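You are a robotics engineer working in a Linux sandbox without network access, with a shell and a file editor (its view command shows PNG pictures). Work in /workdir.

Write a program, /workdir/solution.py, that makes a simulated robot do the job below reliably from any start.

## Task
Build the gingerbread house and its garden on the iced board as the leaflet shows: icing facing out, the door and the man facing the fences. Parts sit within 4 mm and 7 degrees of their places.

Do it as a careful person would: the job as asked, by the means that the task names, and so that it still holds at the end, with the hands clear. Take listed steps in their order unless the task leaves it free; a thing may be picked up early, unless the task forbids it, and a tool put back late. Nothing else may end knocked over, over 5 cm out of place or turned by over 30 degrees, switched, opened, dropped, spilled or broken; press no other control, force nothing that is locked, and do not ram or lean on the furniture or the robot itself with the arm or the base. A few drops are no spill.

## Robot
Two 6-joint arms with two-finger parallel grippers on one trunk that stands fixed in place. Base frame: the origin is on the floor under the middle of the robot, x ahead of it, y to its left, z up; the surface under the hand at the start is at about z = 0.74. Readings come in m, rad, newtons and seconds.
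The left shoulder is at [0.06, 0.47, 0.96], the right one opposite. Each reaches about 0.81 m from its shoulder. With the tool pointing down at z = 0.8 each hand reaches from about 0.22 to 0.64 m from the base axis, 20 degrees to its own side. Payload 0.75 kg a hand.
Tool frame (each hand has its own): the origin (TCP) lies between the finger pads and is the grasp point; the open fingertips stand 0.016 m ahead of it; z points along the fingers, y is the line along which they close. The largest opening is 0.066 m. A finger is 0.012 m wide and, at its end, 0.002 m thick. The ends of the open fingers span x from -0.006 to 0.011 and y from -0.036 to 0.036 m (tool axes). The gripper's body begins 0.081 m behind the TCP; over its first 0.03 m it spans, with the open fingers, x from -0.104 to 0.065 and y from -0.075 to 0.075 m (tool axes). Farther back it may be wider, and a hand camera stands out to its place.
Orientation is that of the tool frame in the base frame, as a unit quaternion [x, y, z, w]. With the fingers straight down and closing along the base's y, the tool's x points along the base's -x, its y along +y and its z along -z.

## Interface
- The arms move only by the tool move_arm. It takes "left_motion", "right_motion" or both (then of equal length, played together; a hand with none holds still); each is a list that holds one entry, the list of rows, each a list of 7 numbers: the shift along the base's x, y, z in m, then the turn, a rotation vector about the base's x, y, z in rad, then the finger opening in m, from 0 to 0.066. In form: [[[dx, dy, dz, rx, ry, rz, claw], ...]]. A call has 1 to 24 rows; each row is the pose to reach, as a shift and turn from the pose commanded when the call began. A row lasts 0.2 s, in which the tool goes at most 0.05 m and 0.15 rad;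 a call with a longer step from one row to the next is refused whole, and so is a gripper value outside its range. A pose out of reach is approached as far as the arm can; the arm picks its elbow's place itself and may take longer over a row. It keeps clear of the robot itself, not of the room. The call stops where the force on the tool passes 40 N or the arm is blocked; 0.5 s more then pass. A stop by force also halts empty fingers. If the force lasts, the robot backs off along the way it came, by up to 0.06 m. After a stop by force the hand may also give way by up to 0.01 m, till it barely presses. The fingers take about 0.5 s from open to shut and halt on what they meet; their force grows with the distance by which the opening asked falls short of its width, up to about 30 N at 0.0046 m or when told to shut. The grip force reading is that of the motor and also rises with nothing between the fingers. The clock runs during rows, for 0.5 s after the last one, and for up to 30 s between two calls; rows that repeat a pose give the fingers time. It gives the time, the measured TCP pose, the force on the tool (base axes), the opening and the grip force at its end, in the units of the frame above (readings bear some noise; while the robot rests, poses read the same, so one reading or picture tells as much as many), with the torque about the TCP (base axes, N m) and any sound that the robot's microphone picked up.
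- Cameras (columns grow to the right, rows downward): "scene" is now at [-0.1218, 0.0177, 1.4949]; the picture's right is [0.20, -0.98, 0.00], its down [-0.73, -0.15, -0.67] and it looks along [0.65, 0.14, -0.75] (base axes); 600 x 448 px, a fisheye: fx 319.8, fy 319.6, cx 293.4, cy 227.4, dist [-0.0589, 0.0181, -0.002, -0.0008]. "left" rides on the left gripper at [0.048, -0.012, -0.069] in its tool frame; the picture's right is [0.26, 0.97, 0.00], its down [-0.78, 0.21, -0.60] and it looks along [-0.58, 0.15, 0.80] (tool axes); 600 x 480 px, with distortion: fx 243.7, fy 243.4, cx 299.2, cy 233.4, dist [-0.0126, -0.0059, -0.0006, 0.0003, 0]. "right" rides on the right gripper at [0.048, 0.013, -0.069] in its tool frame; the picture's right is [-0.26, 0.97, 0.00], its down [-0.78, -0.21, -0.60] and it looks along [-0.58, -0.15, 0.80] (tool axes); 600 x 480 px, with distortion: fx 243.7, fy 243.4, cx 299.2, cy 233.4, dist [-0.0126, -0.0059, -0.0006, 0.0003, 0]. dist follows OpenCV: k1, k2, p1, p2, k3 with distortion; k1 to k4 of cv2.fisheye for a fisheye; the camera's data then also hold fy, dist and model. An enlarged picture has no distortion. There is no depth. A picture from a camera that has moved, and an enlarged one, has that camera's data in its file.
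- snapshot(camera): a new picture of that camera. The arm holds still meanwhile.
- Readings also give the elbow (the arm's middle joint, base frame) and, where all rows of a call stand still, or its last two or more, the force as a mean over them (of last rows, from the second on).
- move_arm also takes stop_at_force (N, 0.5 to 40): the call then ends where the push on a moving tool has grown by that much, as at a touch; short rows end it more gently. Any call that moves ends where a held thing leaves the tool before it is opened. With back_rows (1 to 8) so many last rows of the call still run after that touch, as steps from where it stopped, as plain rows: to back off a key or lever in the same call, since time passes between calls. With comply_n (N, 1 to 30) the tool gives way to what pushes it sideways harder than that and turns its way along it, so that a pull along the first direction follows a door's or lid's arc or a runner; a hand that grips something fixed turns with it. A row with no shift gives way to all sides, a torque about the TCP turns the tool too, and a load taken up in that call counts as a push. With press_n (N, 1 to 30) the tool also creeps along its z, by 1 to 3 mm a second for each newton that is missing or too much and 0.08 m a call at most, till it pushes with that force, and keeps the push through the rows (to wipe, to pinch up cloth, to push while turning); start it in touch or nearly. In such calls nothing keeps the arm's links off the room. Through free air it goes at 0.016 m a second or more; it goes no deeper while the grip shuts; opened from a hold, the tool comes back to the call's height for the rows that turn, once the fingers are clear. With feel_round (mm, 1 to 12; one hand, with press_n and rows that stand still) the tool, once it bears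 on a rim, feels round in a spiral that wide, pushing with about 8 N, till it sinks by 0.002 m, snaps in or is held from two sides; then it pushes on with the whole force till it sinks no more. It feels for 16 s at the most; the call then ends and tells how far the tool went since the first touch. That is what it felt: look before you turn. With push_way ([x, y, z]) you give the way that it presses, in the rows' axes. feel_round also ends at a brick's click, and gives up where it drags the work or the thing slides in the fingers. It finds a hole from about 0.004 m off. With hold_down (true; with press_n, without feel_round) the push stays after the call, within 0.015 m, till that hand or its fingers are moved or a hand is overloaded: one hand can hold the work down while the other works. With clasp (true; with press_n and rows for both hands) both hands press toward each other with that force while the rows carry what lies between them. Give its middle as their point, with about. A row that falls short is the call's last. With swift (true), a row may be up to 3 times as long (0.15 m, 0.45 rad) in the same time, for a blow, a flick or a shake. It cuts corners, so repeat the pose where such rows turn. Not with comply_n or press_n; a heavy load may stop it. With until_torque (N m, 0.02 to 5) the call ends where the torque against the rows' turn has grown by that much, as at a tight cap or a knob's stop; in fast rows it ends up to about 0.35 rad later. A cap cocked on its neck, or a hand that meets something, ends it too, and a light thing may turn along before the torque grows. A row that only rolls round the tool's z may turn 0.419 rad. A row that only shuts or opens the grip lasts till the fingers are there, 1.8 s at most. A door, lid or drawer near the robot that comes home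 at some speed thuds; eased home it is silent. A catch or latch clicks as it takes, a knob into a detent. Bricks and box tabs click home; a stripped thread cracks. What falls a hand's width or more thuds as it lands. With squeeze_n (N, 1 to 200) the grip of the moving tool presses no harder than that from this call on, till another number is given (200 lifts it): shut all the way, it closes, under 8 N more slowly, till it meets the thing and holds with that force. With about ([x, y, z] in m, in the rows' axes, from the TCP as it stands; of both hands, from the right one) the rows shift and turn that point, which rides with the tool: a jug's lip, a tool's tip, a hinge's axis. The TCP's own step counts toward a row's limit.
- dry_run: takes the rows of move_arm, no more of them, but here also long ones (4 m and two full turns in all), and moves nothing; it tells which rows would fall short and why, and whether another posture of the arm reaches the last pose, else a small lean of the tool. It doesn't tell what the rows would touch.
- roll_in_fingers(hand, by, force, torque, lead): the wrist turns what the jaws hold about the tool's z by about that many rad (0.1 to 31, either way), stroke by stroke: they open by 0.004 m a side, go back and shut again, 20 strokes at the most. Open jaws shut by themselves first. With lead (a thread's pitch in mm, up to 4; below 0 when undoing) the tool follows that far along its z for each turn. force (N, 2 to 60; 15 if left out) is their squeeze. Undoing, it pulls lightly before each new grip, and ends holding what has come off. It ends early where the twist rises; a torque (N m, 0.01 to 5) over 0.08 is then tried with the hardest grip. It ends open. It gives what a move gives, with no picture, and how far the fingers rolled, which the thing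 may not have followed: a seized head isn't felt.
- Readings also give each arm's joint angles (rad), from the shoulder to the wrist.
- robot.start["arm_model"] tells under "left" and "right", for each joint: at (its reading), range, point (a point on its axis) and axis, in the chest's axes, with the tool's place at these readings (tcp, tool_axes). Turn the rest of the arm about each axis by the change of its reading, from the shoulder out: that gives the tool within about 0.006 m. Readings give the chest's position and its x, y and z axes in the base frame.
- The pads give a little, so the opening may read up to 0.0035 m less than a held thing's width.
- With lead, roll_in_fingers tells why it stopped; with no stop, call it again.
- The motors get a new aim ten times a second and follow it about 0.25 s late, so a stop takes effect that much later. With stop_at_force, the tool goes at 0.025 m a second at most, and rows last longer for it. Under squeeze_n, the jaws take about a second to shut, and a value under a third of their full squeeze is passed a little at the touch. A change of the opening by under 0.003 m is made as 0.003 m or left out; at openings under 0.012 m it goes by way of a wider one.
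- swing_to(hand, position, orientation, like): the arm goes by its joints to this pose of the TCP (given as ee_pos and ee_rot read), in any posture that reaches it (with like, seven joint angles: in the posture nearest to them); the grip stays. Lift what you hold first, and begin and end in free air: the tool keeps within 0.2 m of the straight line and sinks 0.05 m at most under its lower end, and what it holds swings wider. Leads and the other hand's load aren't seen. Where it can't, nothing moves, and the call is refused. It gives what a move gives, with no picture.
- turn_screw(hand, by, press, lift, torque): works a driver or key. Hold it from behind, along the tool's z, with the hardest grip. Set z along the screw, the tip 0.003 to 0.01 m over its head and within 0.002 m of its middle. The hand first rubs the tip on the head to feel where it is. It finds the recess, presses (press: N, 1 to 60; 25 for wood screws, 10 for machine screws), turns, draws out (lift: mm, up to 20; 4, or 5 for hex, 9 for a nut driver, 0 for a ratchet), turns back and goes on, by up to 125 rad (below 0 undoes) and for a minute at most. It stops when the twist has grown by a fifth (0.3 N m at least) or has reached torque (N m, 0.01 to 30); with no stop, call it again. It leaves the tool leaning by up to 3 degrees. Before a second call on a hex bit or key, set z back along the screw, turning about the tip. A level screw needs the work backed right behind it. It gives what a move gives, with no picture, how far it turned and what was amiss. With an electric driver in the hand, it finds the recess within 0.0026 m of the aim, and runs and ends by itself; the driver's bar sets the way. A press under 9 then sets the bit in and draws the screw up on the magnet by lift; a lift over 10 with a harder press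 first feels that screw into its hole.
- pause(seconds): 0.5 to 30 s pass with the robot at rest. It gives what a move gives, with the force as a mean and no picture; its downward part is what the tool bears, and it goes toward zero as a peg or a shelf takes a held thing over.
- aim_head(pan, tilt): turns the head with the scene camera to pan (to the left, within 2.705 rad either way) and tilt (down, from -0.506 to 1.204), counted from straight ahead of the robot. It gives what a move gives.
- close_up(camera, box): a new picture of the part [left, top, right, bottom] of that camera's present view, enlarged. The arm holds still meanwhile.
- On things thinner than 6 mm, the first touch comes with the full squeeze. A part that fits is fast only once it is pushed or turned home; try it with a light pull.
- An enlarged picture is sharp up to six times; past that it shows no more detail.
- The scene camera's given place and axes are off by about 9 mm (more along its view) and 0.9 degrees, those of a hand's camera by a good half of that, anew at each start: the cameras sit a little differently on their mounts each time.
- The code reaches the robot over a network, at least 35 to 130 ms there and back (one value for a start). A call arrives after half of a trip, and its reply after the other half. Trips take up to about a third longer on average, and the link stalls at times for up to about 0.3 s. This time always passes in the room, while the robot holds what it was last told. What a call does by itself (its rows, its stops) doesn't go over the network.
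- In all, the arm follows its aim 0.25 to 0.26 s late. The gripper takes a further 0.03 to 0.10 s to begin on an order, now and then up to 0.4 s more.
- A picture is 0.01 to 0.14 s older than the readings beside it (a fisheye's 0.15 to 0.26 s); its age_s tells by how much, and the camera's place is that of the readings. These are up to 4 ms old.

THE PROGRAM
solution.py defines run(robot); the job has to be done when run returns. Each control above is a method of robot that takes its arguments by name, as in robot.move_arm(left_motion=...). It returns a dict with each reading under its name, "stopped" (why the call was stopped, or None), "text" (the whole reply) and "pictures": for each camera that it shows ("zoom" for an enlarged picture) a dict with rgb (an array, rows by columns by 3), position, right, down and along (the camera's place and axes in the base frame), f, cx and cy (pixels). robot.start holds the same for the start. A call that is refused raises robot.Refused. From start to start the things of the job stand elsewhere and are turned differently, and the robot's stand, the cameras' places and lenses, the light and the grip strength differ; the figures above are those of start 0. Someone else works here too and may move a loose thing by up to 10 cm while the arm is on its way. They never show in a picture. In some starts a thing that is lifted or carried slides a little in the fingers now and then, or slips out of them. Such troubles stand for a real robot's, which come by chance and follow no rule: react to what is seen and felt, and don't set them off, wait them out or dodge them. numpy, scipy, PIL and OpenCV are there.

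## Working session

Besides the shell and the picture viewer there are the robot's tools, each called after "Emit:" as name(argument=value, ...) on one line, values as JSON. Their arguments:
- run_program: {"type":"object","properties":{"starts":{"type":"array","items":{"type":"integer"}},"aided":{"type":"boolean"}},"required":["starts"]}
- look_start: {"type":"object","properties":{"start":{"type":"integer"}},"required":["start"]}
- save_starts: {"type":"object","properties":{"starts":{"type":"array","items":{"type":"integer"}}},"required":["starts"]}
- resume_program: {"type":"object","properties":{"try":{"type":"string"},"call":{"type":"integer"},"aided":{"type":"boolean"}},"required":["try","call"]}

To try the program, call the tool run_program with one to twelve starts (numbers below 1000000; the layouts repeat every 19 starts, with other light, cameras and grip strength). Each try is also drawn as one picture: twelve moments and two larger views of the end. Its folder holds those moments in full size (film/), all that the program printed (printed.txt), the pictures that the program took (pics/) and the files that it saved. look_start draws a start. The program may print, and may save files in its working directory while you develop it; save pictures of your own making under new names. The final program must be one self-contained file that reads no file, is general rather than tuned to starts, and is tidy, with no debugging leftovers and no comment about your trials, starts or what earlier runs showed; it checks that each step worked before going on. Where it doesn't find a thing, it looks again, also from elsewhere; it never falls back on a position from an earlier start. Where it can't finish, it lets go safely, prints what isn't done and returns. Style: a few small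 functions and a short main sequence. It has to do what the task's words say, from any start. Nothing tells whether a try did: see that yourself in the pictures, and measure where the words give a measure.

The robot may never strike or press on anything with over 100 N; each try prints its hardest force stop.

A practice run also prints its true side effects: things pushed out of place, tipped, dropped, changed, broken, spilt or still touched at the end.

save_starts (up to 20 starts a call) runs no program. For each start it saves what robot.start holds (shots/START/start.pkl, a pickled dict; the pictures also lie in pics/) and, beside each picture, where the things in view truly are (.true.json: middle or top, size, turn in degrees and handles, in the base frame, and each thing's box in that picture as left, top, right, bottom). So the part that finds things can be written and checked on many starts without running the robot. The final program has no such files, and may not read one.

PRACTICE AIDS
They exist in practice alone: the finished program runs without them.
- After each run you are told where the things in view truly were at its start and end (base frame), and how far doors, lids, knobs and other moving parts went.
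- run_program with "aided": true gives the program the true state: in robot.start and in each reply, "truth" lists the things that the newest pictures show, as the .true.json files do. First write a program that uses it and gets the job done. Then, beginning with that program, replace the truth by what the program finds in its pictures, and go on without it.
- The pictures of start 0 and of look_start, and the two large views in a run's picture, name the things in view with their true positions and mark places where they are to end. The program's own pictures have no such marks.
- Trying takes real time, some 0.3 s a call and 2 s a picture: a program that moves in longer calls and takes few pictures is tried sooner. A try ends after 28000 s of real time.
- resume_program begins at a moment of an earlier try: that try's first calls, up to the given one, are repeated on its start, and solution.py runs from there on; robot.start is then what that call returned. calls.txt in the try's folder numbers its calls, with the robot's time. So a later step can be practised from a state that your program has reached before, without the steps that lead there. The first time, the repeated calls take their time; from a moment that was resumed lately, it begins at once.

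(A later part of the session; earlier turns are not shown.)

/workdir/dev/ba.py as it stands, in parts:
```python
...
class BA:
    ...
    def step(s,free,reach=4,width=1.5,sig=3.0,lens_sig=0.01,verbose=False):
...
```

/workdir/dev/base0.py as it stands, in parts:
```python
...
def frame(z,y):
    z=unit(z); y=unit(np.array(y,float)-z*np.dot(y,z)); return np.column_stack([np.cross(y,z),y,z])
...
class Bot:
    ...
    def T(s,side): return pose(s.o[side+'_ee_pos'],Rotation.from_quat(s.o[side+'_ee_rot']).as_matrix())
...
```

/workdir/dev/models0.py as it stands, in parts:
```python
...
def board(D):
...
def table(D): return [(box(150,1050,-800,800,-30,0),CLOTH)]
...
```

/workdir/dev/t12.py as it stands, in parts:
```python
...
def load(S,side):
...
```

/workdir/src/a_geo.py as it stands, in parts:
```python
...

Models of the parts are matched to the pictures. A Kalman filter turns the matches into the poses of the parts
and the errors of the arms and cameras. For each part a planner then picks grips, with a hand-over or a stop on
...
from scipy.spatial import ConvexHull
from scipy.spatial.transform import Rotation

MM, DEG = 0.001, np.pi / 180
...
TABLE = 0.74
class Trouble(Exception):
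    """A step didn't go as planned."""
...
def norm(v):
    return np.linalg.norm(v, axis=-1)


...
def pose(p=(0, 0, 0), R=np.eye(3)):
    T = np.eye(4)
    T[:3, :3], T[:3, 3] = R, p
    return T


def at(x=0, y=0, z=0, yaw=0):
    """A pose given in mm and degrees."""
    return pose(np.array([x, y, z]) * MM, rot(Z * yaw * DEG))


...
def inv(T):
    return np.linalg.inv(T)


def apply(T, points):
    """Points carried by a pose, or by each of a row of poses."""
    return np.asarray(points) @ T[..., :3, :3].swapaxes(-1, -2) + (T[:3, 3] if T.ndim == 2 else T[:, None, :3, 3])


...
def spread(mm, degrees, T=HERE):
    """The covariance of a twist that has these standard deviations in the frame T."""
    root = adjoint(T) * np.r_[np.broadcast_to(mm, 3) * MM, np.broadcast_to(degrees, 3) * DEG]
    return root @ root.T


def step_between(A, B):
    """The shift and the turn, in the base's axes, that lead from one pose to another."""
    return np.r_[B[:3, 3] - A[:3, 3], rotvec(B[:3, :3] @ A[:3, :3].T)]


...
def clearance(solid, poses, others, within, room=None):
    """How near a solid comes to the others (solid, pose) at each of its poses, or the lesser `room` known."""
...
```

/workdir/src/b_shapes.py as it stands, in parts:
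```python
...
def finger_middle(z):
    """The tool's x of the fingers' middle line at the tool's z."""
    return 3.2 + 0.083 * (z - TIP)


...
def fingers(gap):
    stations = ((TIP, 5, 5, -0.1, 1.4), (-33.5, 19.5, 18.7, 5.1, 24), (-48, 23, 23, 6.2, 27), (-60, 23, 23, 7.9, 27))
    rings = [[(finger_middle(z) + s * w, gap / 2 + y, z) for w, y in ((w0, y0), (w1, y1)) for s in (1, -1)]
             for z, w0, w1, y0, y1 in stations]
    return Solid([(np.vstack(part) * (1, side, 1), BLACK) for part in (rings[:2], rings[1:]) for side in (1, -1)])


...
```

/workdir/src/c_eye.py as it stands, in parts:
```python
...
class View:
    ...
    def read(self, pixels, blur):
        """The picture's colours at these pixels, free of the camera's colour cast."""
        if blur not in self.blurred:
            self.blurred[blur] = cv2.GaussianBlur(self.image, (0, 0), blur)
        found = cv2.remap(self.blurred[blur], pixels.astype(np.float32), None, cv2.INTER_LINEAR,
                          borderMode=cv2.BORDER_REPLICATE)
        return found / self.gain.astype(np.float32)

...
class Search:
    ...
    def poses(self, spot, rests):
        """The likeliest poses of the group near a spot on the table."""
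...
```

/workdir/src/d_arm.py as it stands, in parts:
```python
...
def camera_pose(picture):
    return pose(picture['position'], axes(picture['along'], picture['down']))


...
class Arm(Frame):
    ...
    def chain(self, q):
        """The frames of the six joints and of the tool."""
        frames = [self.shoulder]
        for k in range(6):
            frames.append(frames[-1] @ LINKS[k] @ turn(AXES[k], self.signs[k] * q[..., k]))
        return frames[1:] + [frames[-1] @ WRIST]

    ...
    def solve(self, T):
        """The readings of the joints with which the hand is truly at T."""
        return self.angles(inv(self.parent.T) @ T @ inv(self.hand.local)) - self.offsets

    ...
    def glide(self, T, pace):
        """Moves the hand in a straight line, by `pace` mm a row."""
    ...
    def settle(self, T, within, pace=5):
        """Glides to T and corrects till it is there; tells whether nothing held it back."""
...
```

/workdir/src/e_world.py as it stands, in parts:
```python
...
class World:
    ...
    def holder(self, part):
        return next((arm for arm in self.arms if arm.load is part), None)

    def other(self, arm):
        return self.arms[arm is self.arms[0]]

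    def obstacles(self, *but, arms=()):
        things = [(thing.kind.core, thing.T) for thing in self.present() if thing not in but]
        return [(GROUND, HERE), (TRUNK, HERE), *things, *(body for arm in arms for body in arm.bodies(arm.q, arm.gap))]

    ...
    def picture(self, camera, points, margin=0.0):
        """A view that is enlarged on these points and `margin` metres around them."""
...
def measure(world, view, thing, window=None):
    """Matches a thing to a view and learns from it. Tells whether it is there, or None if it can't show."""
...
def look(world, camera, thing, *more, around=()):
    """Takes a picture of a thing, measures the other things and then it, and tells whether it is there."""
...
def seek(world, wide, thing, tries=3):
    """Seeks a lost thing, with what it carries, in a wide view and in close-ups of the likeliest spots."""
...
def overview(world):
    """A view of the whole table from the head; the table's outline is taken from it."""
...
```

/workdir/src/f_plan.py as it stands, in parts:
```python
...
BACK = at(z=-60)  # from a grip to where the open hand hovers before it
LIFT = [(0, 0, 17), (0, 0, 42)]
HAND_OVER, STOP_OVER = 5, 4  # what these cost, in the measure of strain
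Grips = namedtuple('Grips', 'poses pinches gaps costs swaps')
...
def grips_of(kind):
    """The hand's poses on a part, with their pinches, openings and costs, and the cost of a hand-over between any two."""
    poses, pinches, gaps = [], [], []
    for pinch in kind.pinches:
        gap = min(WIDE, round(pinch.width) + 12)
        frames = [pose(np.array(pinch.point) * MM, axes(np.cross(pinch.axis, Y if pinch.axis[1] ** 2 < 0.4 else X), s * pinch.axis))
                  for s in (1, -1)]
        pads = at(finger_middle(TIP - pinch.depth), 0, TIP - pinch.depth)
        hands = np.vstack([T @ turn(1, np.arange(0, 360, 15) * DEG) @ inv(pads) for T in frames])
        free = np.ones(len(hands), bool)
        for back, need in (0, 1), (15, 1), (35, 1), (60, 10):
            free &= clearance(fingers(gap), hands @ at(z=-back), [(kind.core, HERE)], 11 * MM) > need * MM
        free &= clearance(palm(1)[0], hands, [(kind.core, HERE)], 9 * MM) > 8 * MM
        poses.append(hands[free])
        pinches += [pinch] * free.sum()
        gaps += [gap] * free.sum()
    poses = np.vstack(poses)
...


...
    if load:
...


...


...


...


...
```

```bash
    balls = np.array([(3, 10, 7), (2, -6, 12), (0, -30, 20), (0, -58, 26), (0, -110, 60), (50, -88, 22), (-85, -118, 42)]) * MM
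    centres = apply(poses, np.insert(balls[:, :2], 1, 0, axis=1))
    room = functools.reduce(np.minimum, (norm(centres[:, None, i] - centres[None, :, j]) - balls[i, 2] - balls[j, 2]
                                         for i, j in itertools.product(range(len(balls)), repeat=2)))
    swaps = np.where(room > 5 * MM, HAND_OVER + 2 * np.clip(1 - room / (20 * MM), 0, 1), np.inf)
    return Grips(poses, pinches, np.array(gaps), np.array([pinch.cost for pinch in pinches]), swaps)


def room_of(arm, q, gap, obstacles, within, load=None):
    """How near the arm comes to the obstacles at each of these joint angles; its bulky parts need 6 mm more."""
    (claws, hands), *bulk = arm.bodies(q, gap)
    room = clearance(claws, hands, obstacles, within)
    if load:
        room = clearance(load.kind.core, hands @ load.local, obstacles, within, room)
    for solid, poses in bulk[:3]:
        room = clearance(solid, poses, obstacles, within + 6 * MM, room + 6 * MM) - 6 * MM
    return room


def stance_costs(arm, hands, gaps, way, obstacles):
    """The cost of gripping or letting go at each of these poses, with the hover behind it and the part's way from it."""
    stops = [hands, hands @ BACK, pose(way[-1]) @ hands, hands @ at(z=-25), *(pose(shift) @ hands for shift in way[:-1])]
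    q = arm.solve(np.array(stops))
    costs = np.where(np.abs(q - q[0]).max((0, 2)) < 1.2, strain(q).max(0), np.inf)
    for gap in np.unique(gaps):
        worst = np.full(len(hands), np.inf)
        for k, need in enumerate([1, 6, 4] + [1] * (len(stops) - 3)):
            live = np.flatnonzero((gaps == gap) & np.isfinite(costs) & (worst > 0))
            worst[live] = np.minimum(worst[live], room_of(arm, q[k, live], gap, obstacles, (need + 7) * MM) / MM - need)
        costs += np.where(worst > 0, 3 * np.clip(1 - worst / 7, 0, 1) ** 2, np.inf)
    return costs


def grip_costs(world, part, T, way, arm, poses, gaps):
    """For each grip (columns) and each of the part's turns (rows): the cost of an arm's using it on the part at T."""
    hands = T @ part.kind.turns[:, None] @ poses
    costs = stance_costs(arm, hands.reshape(-1, 4, 4), np.tile(gaps, len(hands)), way, world.obstacles(part))
    return costs.reshape(hands.shape[:2])


def seat_of(world, place):
    """A place's pose and the shifts of its way, in the base's frame."""
    return world.board.T @ place.local, np.array(place.way) * MM @ world.board.T[:3, :3].T


def free_places(world, part):
    """Places where a part can be put down for a while: the board's front yard for a roof, and spots on the table."""
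    if part.kind is ROOF and clearance(ROOF.core, (world.board.T @ YARD.local)[None], world.obstacles(part, world.board), 0.01) > 4 * MM:
        yield [YARD]
    spots = np.array([pose((x, y, TABLE)) for x in np.arange(0.24, 0.7, 0.03) for y in np.arange(-0.6, 0.61, 0.03)])
    reach = part.kind.core.radius
    middle = np.array([pose(T[:3, 3] - 12 * MM * Z + d) for T in spots for d in 0.6 * reach * np.array([X, -X, Y, -Y])])
    inside = (world.table.distance(middle[:, :3, 3], 0.01).reshape(-1, 4) < 0).all(1)
    disc = Solid([(lathe(0, 0, [(reach / MM, 2), (reach / MM, 30)], 12), CLOTH)])
    spots = spots[inside & (clearance(disc, spots, world.obstacles(part)[1:], 0.02) > 10 * MM)]
    ease = [np.abs(norm(spots[:, :2, 3] - arm.shoulder[:2, 3]) - 0.42) for arm in world.arms]
    best = {cost.argmin() for cost in (*ease, np.maximum(*ease))} if len(spots) else ()
    yield [Place(part.kind, inv(world.board.T) @ spots[k] @ S @ part.kind.rests[0], YARD.way) for k in best for S in SPINS[:12:3]]


def costs_to_go(world, part, place, stops):
    """For each arm and grip: what it costs to get the part from there to its place. Also, for each of the places
    in `stops`, what it costs to go on from there."""
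    grips = grips_of(part.kind)
    final, *between = (np.array([grip_costs(world, part, *seat_of(world, p), arm, grips.poses, grips.gaps).min(0)
                                 for arm in world.arms]) for p in (place, *stops))
    value, onward = final + grips.costs, []
    for _ in range(2):
        onward = [STOP_OVER + (costs + value).min() for costs in between]
        handed = (grips.swaps + value[::-1, None]).min(2)
        value = grips.costs + np.min([final, handed, *(costs + more for costs, more in zip(between, onward))], 0)
    return value, onward


def meeting(world, part, giver, grip):
    """The giver's joint angles for handing the part to the other arm in this grip, or None."""
    taker, grips = world.other(giver), grips_of(part.kind)
    given, best = inv(part.local), (np.inf, None)
    obstacles, held = world.obstacles(part), [(solid, T @ inv(giver.hand.T) @ part.T) for solid, T in ()]
    for S in part.kind.turns[::len(part.kind.turns) // 12 + 1]:
        taken = S @ grips.poses[grip]
        hands = np.array([part.local @ taken @ at(z=-back) for back in (0, 20, 40, 60)])
        own = [(solid, HERE) for solid in (fingers(round(giver.claw or giver.gap) + 12), giver.lens, giver.palm)]
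        if min(clearance(solid, hands, own, 0.01).min() for solid in (fingers(grips.gaps[grip]), taker.lens, taker.palm)) < 3 * MM:
            continue
        across = given[:3, 2] - taken[:3, 2]
        frame = pose(part.kind.core.centre, axes(across, given[:3, 2] + taken[:3, 2] + 0.1 * given[:3, 0]))
        poses = np.array([pose((x, y, z), axes(-giver.side * Y + tilt * X, X)) @ R @ inv(frame) for R in SPINS[::2]
                          for x in (0.33, 0.41) for y in (-0.06, 0, 0.06) for z in (0.93, 0.98, 1.04) for tilt in (0, 0.4, -0.4)])
        q = [arm.solve(poses @ T) for arm, T in ((giver, given), (giver, given @ BACK), (taker, taken), (taker, taken @ BACK))]
        costs = sum(map(strain, q)) + 12 * (poses @ frame)[:, 2, 3] + 0.3 * np.abs(q[0] - giver.q) @ LEVERS
        costs[~(np.maximum(np.abs(q[0] - q[1]), np.abs(q[2] - q[3])).max(1) < 1)] = np.inf
        for k in np.argsort(costs)[:60]:
            if costs[k] < best[0] and all(room_of(arm, angles[k, None], 30, obstacles, 0.03, part if angles is q[0] else None) > 0.025
                                          for arm, angles in zip((giver, giver, taker, taker), q)):
                best = costs[k], (q[0][k], taken)
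    return best[1]


def route(world, arm, goal):
    """Joint angles by which an arm gets to the goal, well clear of everything."""
    obstacles, ends = world.obstacles(arm.load, arms=[world.other(arm)]), np.array([arm.q, goal])
    gap = arm.gap if arm.load else max(arm.gap, arm.claw)
    spare = room_of(arm, ends, gap, obstacles, 0.03, arm.load)
    lifts = np.array([(0, -up, out, 0, wrist * (up - out), 0) for up in (0.08, 0.2, 0.35, 0.6, 0.9)
                      for out in (-0.3 * up, 0.4 * up, up) for wrist in (0, 1)])
    options = [[end, *(q for q in end + lifts if np.isfinite(strain(q)))] for end in ends]
    options[0] += [arm.home] + [q for q in arm.solve(arm.hand.T @ np.array([BACK, BACK @ BACK])) if np.isfinite(strain(q))]

    @functools.cache
    def free(a, b):
        q = np.linspace(a, b, int(np.abs(np.subtract(a, b)) @ LEVERS / 0.02) + 2)
        need = (np.minimum(0.7 * spare, spare - MM) + 0.15 * np.abs(q[:, None] - ends) @ LEVERS).min(1).clip(max=0.025)
        return a == b or (room_of(arm, q, gap, obstacles, 0.03, arm.load) >= need).all()

    paths = [[tuple(q) for q in (arm.q, a, b, goal)] for a, b in itertools.product(*options)]
    for path in sorted(paths, key=lambda path: (np.abs(np.diff(path, axis=0)) @ LEVERS).sum() + 0.1 * len(set(path))):
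        if free(*path[:2]) and free(*path[2:]) and free(*path[1:3]):
            return [np.array(b) for a, b in itertools.pairwise(path) if a != b]
    raise Trouble(f'no way for the {arm.name} arm')


def travel(world, arm, goal):
    if np.abs(goal - arm.q) @ LEVERS > 0.004:
        for q in route(world, arm, goal):
            arm.sweep(q)


def park(world, *arms):
    for arm in arms:
        if np.abs(arm.q - arm.home).max() > 0.1:
            travel(world, arm, arm.home)


def viewpoints(world, arm, target, distance, room):
    """Joint angles from which an arm's camera sees a point past the fingertips, the easiest first."""
    sights = [turn(2, heading) @ turn(1, (90 + slope) * DEG) @ S for heading in np.arange(0, 360, 30) * DEG
              for slope in (45, 62, 80) for S in SPINS[::4]]
    q = arm.solve(pose(target) @ np.array(sights) @ at(z=-distance / MM) @ turn(0, -18 * DEG) @ inv(arm.camera.local))
    q = q[strain(q) < 1.5]
    q = q[room_of(arm, q, WIDE, world.obstacles(arm.load), room + MM, arm.load) > room]
    return q[np.argsort(strain(q) + 0.3 * np.abs(q - arm.q) @ LEVERS)]
EOF
```

```text
(no output)
```

```bash
cd /workdir/src && cat > g_skills.py <<'EOF'


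# ---------------------------------------------------------------- getting to know the table and the arms

def search_by_hand(world, thing, last):
    """Seeks a thing with the hands' cameras: around where it was last, then all over the table."""
    low, high = world.table.low[0], world.table.high[0]
    spots = np.array([(x, y, TABLE) for x in np.linspace(low[0], min(high[0], 0.85), 7)[1::2]
                      for y in np.linspace(low[1], high[1], 9)[1::2]])
    for spot in [last, *spots[np.argsort(norm(spots - last))]]:
        for arm in sorted(world.arms, key=lambda arm: norm(arm.shoulder[:3, 3] - spot)):
            views = viewpoints(world, arm, spot, 0.3, 0.04) if arm.load is None else ()
            if len(views):
                park(world, world.other(arm))
                arm.claw = WIDE
                travel(world, arm, views[0])
                if seek(world, world.picture(arm.camera, spot[None], 0.25), thing):
                    return True
                break
    return False


def find(world, thing):
    """Looks for a thing where it was, then all over the table, then from elsewhere."""
    last, support = np.r_[thing.T[:2, 3], TABLE], thing.parent
    park(world, *world.arms)
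    if support in (world.board, *world.stands) and not look(world, world.scene, support):
        find(world, support)
    if thing.known and look(world, world.scene, thing):
        return
    if not (seek(world, overview(world), thing, 4) or search_by_hand(world, thing, last)):
        raise Trouble(f'can\'t find the {thing.kind.name}')


def calibrate(world, arm):
    """Finds how an arm's camera is mounted and how its joints read, from its fingers and the board."""
    arm.claw, tried, good = WIDE, [], 0
    while good < 5:
        views = viewpoints(world, arm, world.board.T[:3, 3], 0.27 if good else 0.35, 0.04 if good else 0.07)
        if len(tried) == 10 or not len(views):
            raise Trouble(f'the {arm.name} camera doesn\'t make out the board')
        novelty = norm(views[:, None] - tried).min(1) if tried else -np.arange(len(views))
        tried.append(views[np.argmax(novelty if good or not tried else novelty > 0.7)])
        travel(world, arm, tried[-1])
        if len(tried) <= 2:
            measure(world, world.picture(arm.camera, apply(arm.hand.T, fingers(WIDE).corners)), arm.hand)
        good += bool(look(world, arm.camera, world.board))
    park(world, arm)


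def get_ready(world):
    park(world, *sorted(world.arms, key=lambda arm: -arm.side * arm.T[1, 3]))
    world.scene.put(None, camera_pose(world.robot.aim_head(pan=0.0, tilt=0.87)['pictures']['scene']), spread((8, 8, 12), 0.9))
    wide = overview(world)
    for thing in world.board, world.leaflet, *world.stands, *world.loose:
        seek(world, wide, thing)
    for thing in world.board, world.leaflet, *world.stands[:2]:
        if not thing.known:
            find(world, thing)
    for arm in world.arms:
        calibrate(world, arm)
    overview(world)


# ---------------------------------------------------------------- handling a part

def supports(world, part):
    return [part.parent] if part.parent in (world.board, *world.stands) else []


def sighted(world, arm, part, *more, around=()):
    """Measures a part with a hand's camera, else with the head's; tells whether it is there."""
    return any(look(world, camera, part, *more, around=around) for camera in (arm.camera, world.scene))


def holds(arm, width):
    return max(0.6, width - 4.5) < arm.gap < width + 3


def take(world, arm, part, G, grip):
    """Grips a part so that the hand lies at G on it. Tells whether it did, or found the part elsewhere than planned."""
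    grips = grips_of(part.kind)
    pinch, arm.claw, planned = grips.pinches[grip], grips.gaps[grip], part.T @ G
    travel(world, arm, arm.solve(planned @ BACK))
    if abs(arm.gap - arm.claw) > 3:
        arm.grip(arm.claw)
    for back, within in (-25, 1.5), (0, 0.6):
        if not sighted(world, arm, part, *supports(world, part)):
            raise Trouble(f'the {part.kind.name} isn\'t where it was')
        change = step_between(planned, part.T @ G)
        if norm(change[:3]) > 4 * MM or norm(change[3:]) > 5 * DEG:
            arm.glide(planned @ BACK, 12)
            return False
        if not arm.settle(part.T @ G @ at(z=back), within, 7):
            raise Trouble(f'the hand doesn\'t get to the {part.kind.name}')
    arm.grip(0)
    if not holds(arm, pinch.width):
        raise Trouble(f'the fingers missed the {part.kind.name}')
    pads = G @ at(finger_middle(TIP - pinch.depth), 0, TIP - pinch.depth)
    part.put(arm.hand, inv(G), spread((1, 0.4, 1), (1.2, 2, 1.2), pads), spread((3, 0.5, 3), (2.5, 6, 2.5), pads))
    arm.load, arm.pinch = part, pinch
    return True


def let_go(arm):
    arm.grip(min(WIDE, round(arm.pinch.width) + 12))
    arm.load = None
    arm.glide(arm.hand.T @ at(z=-20), 5)
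    arm.glide(arm.hand.T @ at(z=-40), 12)


def check_load(world, arm, *more, around=()):
    """Measures how a part lies in the hand, with both cameras."""
    seen = [look(world, camera, arm.load, *more, around=around) for camera in (world.scene, arm.camera)]
    if not any(seen):
        raise Trouble(f'the {arm.load.kind.name} doesn\'t lie in the hand as it did')


def pick_up(world, arm, part, G, grip):
    park(world, world.other(arm))
    way = way_out(world, part)
    if take(world, arm, part, G, grip):
        start = arm.hand.T
        for shift in way:
            arm.glide(pose(shift) @ start, 5)
        check_load(world, arm)


def hand_over(world, giver, part, q, G, grip):
    travel(world, giver, q)
    check_load(world, giver)
    if take(world, world.other(giver), part, G, grip):
        let_go(giver)
        park(world, giver)
        check_load(world, world.other(giver))


def put_down(world, arm, part, place, S):
    """Brings a part along a place's way into it, and lets go."""
    def hand(shift):
        return world.board.T @ at(*shift) @ place.local @ S @ inv(part.local)

    park(world, world.other(arm))
    travel(world, arm, arm.solve(hand(place.way[-1])))
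    around = [apply(seat_of(world, place)[0], part.kind.core.corners)]
    check_load(world, arm, world.board, around=around)
    if not np.isfinite(held_costs(world, arm, place).min()):
        return
    for shift in place.way[-2::-1]:
        arm.settle(hand(shift), 0.7)
        if not sighted(world, arm, part, world.board, around=around):
            raise Trouble(f'the {part.kind.name} doesn\'t lie in the hand as it did')
        arm.settle(hand(shift), 0.4)
    entry = np.array(place.way[0])
    for share in np.linspace(1, 0.5 / norm(entry), int(norm(entry) / 5) + 2)[1:]:
        if not arm.settle(hand(share * entry), 0.7, 3) and share * norm(entry) > 3:
            for shift in place.way:
                arm.settle(hand(shift), 2)
            raise Trouble(f'the {part.kind.name} doesn\'t go in')
    lay(part, world.board, place.local @ S, 0.7)
    let_go(arm)
    if not sighted(world, arm, part, world.board):
        raise Trouble(f'the {part.kind.name} didn\'t stay')


# ---------------------------------------------------------------- choosing what to do next

def misfit(world, part, place):
    """How far a part is from a place, where 1 is the most that will do."""
    if not part.known or part.kind is not place.kind or world.holder(part):
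        return np.inf
    offsets = inv(world.board.T @ place.local @ part.kind.turns) @ part.T
    shift = norm(apply(offsets, [part.kind.core.centre])[:, 0] - part.kind.core.centre)
    cosine = offsets[:, 2, 2] if part.kind.round else (np.trace(offsets, axis1=1, axis2=2) - 2) / 2
    return np.maximum(shift / (3.3 * MM), np.arccos(cosine.clip(-1, 1)) / (6 * DEG)).min()


def way_out(world, part):
    """The shifts by which a part is lifted from where it lies."""
    near = [place for place in itertools.chain(*STEPS) if misfit(world, part, place) < 3]
    return seat_of(world, near[0])[1] if near else np.array(LIFT) * MM


def held_costs(world, arm, place):
    """What it costs to put the load down at a place as it is held, for each of its turns."""
    gap = min(WIDE, round(arm.pinch.width) + 12)
    return grip_costs(world, arm.load, *seat_of(world, place), arm, inv(arm.load.local)[None], [gap])[:, 0]


def plan_pick(world, part, value):
    grips = grips_of(part.kind)
    costs = np.array([grip_costs(world, part, part.T, way_out(world, part), arm, grips.poses, grips.gaps) for arm in world.arms])
    total = costs + value[:, None]
    if np.isfinite(total.min()):
        arm, turned, grip = np.unravel_index(total.argmin(), total.shape)
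        return pick_up, world.arms[arm], part, part.kind.turns[turned] @ grips.poses[grip], grip


def plan_carry(world, arm, place, stops, value, onward):
    part, grips = arm.load, grips_of(arm.load.kind)
    costs = np.array([held_costs(world, arm, p) + more for p, more in zip((place, *stops), (0, *onward))])
    handed = HAND_OVER + value[world.arms.index(world.other(arm))] + swap_costs(arm, grips)
    for grip in np.argsort(handed)[:25]:
        if handed[grip] < costs.min() and (found := meeting(world, part, arm, grip)):
            return hand_over, arm, part, *found, grip
    if np.isfinite(costs.min()):
        where, turned = np.unravel_index(costs.argmin(), costs.shape)
        return put_down, arm, part, (place, *stops)[where], part.kind.turns[turned]


def plan(world, part, place):
    """The next step (a function and its arguments) that brings a part nearer to its place."""
    arm, stops = world.holder(part), []
    if arm and (costs := held_costs(world, arm, place)).min() < HAND_OVER:
        return put_down, arm, part, place, part.kind.turns[costs.argmin()]
    for more in free_places(world, part):
        stops += more
        value, onward = costs_to_go(world, part, place, stops)
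        if step := plan_carry(world, arm, place, stops, value, onward) if arm else plan_pick(world, part, value):
            return step
    raise Trouble(f'no grip gets the {part.kind.name} to its place')


def recover(world, part):
    """After a step that went wrong: draws empty hands back, and finds the part again unless a hand has it."""
    for arm in world.arms:
        if arm.load and not holds(arm, arm.pinch.width):
            arm.load.known, arm.load = False, None
        if arm.load is None and np.abs(arm.q - arm.home).max() > 0.1:
            arm.grip(max(arm.claw, min(WIDE, arm.gap + 12), 20))
            park(world, arm)
    if not world.holder(part):
        find(world, part)


def fill(world, place):
    """Brings a part that isn't in a place of its own to this one."""
    def spare(part):
        return part.kind is place.kind and all(misfit(world, part, other) > 1 for other in itertools.chain(*STEPS))

    part = min(filter(spare, world.things), key=lambda part: norm(part.T[:3, 3] - seat_of(world, place)[0][:3, 3]))
    trouble = None if part.known else Trouble()
    for _ in range(16):
        try:
            if trouble:
                trouble = recover(world, part)
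            if misfit(world, part, place) <= 1:
                return
            step, *arguments = plan(world, part, place)
            step(world, *arguments)
        except (Trouble, world.robot.Refused) as error:
            print(error)
            trouble = error
    raise Trouble(f'the {part.kind.name} doesn\'t get to its place')


def open_places(world):
    return [place for place in itertools.chain(*STEPS) if all(misfit(world, part, place) > 1 for part in world.things)]


def run(robot):
    world = World(robot)
    try:
        get_ready(world)
        while places := open_places(world):
            fill(world, places[0])
    except (Trouble, robot.Refused) as error:
        print('Stopped:', error)
    park(world, *world.arms)
    print('Not done:', [place.kind.name for place in open_places(world)])
EOF
python3 - <<'EOF'
import re
p='/workdir/src/g_skills.py'; s=open(p).read()
s=s.replace("(np.trace(offsets, axis1=1, axis2=2) - 2) / 2","(np.trace(offsets, axis1=1, axis2=2) - 2) / 2")
s=s.replace("""    handed = HAND_OVER + value[world.arms.index(world.other(arm))] + swap_costs(arm, grips)
""","""    given = part.kind.turns @ inv(part.local)
    handed = value[world.arms.index(world.other(arm))] + swap_costs(given, grips.poses).min(0)
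""")
open(p,'w').write(s)
p='/workdir/src/f_plan.py'; s=open(p).read()
a=s.index("    poses = np.vstack(poses)\n"); b=s.index("def room_of")
s=s[:a]+'''    poses = np.vstack(poses)
    swaps = np.min([swap_costs(S @ poses, poses) for S in kind.turns[::len(kind.turns) // 5 + 1]], 0)
    return Grips(poses, pinches, np.array(gaps), np.array([pinch.cost for pinch in pinches]), swaps)


def swap_costs(given, taken):
    """The cost of a hand-over between any two of these poses of the hands, judged by a few balls along each hand."""
    balls = np.array([(3, 10, 7), (2, -6, 12), (0, -30, 20), (0, -58, 26), (0, -110, 60), (50, -88, 22), (-85, -118, 42)]) * MM
    a, b = (apply(poses, np.insert(balls[:, :2], 1, 0, axis=1)) for poses in (given, taken))
    room = functools.reduce(np.minimum, (cdist(a[:, i], b[:, j]) - balls[i, 2] - balls[j, 2]
                                         for i, j in itertools.product(range(len(balls)), repeat=2)))
    return np.where(room > 5 * MM, HAND_OVER + 2 * np.clip(1 - room / (20 * MM), 0, 1), np.inf)


'''+s[b:]
s=s.replace("""    obstacles, held = world.obstacles(part), [(solid, T @ inv(giver.hand.T) @ part.T) for solid, T in ()]
""","""    obstacles = world.obstacles(part)
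""")
s=s.replace("fingers(round(giver.claw or giver.gap) + 12)","fingers(opening(giver.pinch))")
s=s.replace("gap = min(WIDE, round(pinch.width) + 12)","gap = opening(pinch)")
s=s.replace("        pads = at(finger_middle(TIP - pinch.depth), 0, TIP - pinch.depth)\n","")
s=s.replace("@ inv(pads) for T in frames","@ inv(pads(pinch)) for T in frames")
s=s.replace('''@functools.cache
def grips_of''','''def opening(pinch):
    return min(WIDE, round(pinch.width) + 12)


def pads(pinch):
    """Where a pinch's point lies in the tool's frame."""
    return at(finger_middle(TIP - pinch.depth), 0, TIP - pinch.depth)


@functools.cache
def grips_of''')
s=s.replace("""    if part.kind is ROOF and clearance(ROOF.core, (world.board.T @ YARD.local)[None], world.obstacles(part, world.board), 0.01) > 4 * MM:
        yield [YARD]
""","""    yard = clearance(ROOF.core, (world.board.T @ YARD.local)[None], world.obstacles(part, world.board), 0.01)
    yield [YARD] if part.kind is ROOF and yard > 4 * MM else []
""")
open(p,'w').write(s)
p='/workdir/src/g_skills.py'; s=open(p).read()
s=s.replace("min(WIDE, round(arm.pinch.width) + 12)","opening(arm.pinch)")
s=s.replace("""    pads = G @ at(finger_middle(TIP - pinch.depth), 0, TIP - pinch.depth)
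    part.put(arm.hand, inv(G), spread((1, 0.4, 1), (1.2, 2, 1.2), pads), spread((3, 0.5, 3), (2.5, 6, 2.5), pads))
""","""    pivot = G @ pads(pinch)
    part.put(arm.hand, inv(G), spread((1, 0.4, 1), (1.2, 2, 1.2), pivot), spread((3, 0.5, 3), (2.5, 6, 2.5), pivot))
""")
s=s.replace("""    gap = opening(arm.pinch)
    return grip_costs(world, arm.load, *seat_of(world, place), arm, inv(arm.load.local)[None], [gap])[:, 0]""","""    return grip_costs(world, arm.load, *seat_of(world, place), arm, inv(arm.load.local)[None], [opening(arm.pinch)])[:, 0]""")
open(p,'w').write(s)
p='/workdir/src/a_geo.py'; s=open(p).read()
s=s.replace("from scipy.spatial.transform","from scipy.spatial.distance import cdist\nfrom scipy.spatial.transform")
open(p,'w').write(s)
EOF
cd /workdir; timeout 60 python3 -c "
import pickle,json
calls,st=pickle.load(open('runs/006_start4/calls.pkl','rb'))
print(calls[5][1]); print(st.keys())
L=pickle.load(open('runs/006_start4/log.pkl','rb'))
print(L[0]['truth'][:3]); print({k:v for k,v in L[1]['pic'].items() if k!='rgb'})
s=pickle.load(open('shots/0/start.pkl','rb')); print({k:v for k,v in s['pictures']['left'].items() if k!='rgb'})
"; head -8 runs/006_start4/calls.txt | cut -c1-200; ls runs/004_start19/pics; cat dev/e1.py | head -12
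```

```text
{'stopped': None, 'text': "time: 25.4\nleft_ee_pos: [0.2724, -0.0332, 1.17]\nleft_ee_rot: [0.707, -0.09, 0.078, 0.697]\nleft_wrist_force: [0.1, -1.2, 0.5]\nleft_moment: [-0.01, 0.0, -0.04]\nleft_finger_gap: 0.066\nleft_gripper_force: 0.1\nleft_joint angles: [0.953, 0.08, 0.0, 1.765, 1.901, 0.674, 2.478]\nleft_elbow: [0.1079, 0.402, 1.2538]\nright_ee_pos: [0.2205, -0.6197, 1.0842]\nright_ee_rot: [0.002, 1.0, 0.011, 0.001]\nright_wrist_force: [-0.9, 1.0, -0.1]\nright_moment: [0.0, 0.08, -0.04]\nright_finger_gap: 0.066\nright_gripper_force: 0.1\nright_joint angles: [-0.766, -0.449, 0.0, 1.927, 0.017, 1.679, -0.761]\nright_elbow: [0.005, -0.4171, 1.256]\nleft joints allow a turn about the tool's z of: [5.411, -0.524]\nchest position: [0.0001, 0.0, 0.9601]\nchest axes: [[1.0, 0.0, 0.0], [0.0, 1.0, 0.0], [0.0, 0.0, 1.0]]\nhead pan, tilt: [0.0, 0.871]", 'time': 25.4, 'left_ee_pos': [0.2724, -0.0332, 1.17], 'left_ee_rot': [0.707, -0.09, 0.078, 0.697], 'left_wrist_force': [0.1, -1.2, 0.5], 'left_moment': [-0.01, 0.0, -0.04], 'left_finger_gap': 0.066, 'left_gripper_force': 0.1, 'left_joint angles': [0.953, 0.08, 0.0, 1.765, 1.901, 0.674, 2.478], 'left_elbow': [0.1079, 0.402, 1.2538], 'right_ee_pos': [0.2205, -0.6197, 1.0842], 'right_ee_rot': [0.002, 1.0, 0.011, 0.001], 'right_wrist_force': [-0.9, 1.0, -0.1], 'right_moment': [0.0, 0.08, -0.04], 'right_finger_gap': 0.066, 'right_gripper_force': 0.1, 'right_joint angles': [-0.766, -0.449, 0.0, 1.927, 0.017, 1.679, -0.761], 'right_elbow': [0.005, -0.4171, 1.256], "left joints allow a turn about the tool's z of": [5.411, -0.524], 'chest position': [0.0001, 0.0, 0.9601], 'chest axes': [[1.0, 0.0, 0.0], [0.0, 1.0, 0.0], [0.0, 0.0, 1.0]], 'head pan, tilt': [0.0, 0.871]}
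dict_keys(['stopped', 'text', 'time', 'left_ee_pos', 'left_ee_rot', 'left_wrist_force', 'left_moment', 'left_finger_gap', 'left_gripper_force', 'left_joint angles', 'left_elbow', 'right_ee_pos', 'right_ee_rot', 'right_wrist_force', 'right_moment', 'right_finger_gap', 'right_gripper_force', 'right_joint angles', 'right_elbow', 'chest position', 'chest axes', 'head pan, tilt', 'truth', 'arm_model'])
[{'name': 'iced board', 'centre': [0.462, 0.028, 0.756], 'size': [0.3, 0.224, 0.032], 'yaw': -90.0, 'tilt': 0, 'foot_top_z': [0.74, 0.771]}, {'name': 'gingerbread door gable', 'centre': [0.509, 0.264, 0.812], 'size': [0.11, 0.01, 0.121], 'yaw': -94.0, 'tilt': 0, 'foot_top_z': [0.751, 0.872]}, {'name': 'gingerbread window gable', 'centre': [0.58, 0.258, 0.812], 'size': [0.11, 0.008, 0.121], 'yaw': -94.0, 'tilt': 0, 'foot_top_z': [0.751, 0.872]}]
{'position': array([-0.1216,  0.    ,  1.4925]), 'right': array([ 6.e-04, -1.e+00,  0.e+00]), 'down': array([-7.646e-01, -4.000e-04, -6.445e-01]), 'along': array([ 6.445e-01,  4.000e-04, -7.646e-01]), 'f': 1490.5, 'cx': 351.8, 'cy': 252.2, 'age_s': 0.199}
{'position': array([0.2235, 0.0863, 1.1382]), 'right': array([-0.2532,  0.9673,  0.0153]), 'down': array([0.7814, 0.1951, 0.5928]), 'along': array([ 0.5704,  0.1621, -0.8052]), 'f': 243.7, 'cx': 299.2, 'cy': 233.4, 'fy': 243.4, 'dist': array([-0.0126, -0.0059, -0.0006,  0.0003,  0.    ]), 'model': 'radial', 'age_s': 0.048}
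1 3.0 s move_arm
2 6.4 s move_arm
3 7.5 s aim_head
4 7.6 s snapshot
5 7.6 s close_up
6 12.5 s move_arm
7 12.5 s close_up
8 12.6 s close_up
000_left.json
000_left.png
000_right.json
000_right.png
000_scene.json
000_scene.png
004_scene.json
004_scene.png
005_zoom.json
005_zoom.png
006_zoom.json
006_zoom.png
007_zoom.json
007_zoom.png
008_zoom.json
008_zoom.png
009_zoom.json
009_zoom.png
010_zoom.json
010_zoom.png
011_zoom.json
011_zoom.png

def run(robot):
    b=Bot(robot)
    D=frame([0,0,-1],[0,1,0])
    park={'left':pose([0.22,0.62,1.08],D),'right':pose([0.22,-0.62,1.08],D)}
    for s in park: b.line(s,park[s])
    b.o=robot.aim_head(pan=0.0,tilt=0.9)
    sp=b.snap('scene','scene')
    th={}
    for t in b.log[-1]['truth']: th.setdefault(t['name'],[]).append(np.array(t['centre']))
    def sz(P,h,tag):
        u,v=project(sp,P)[0]; b.zoom('scene',[u-h,v-h,u+h,v+h],tag)
```

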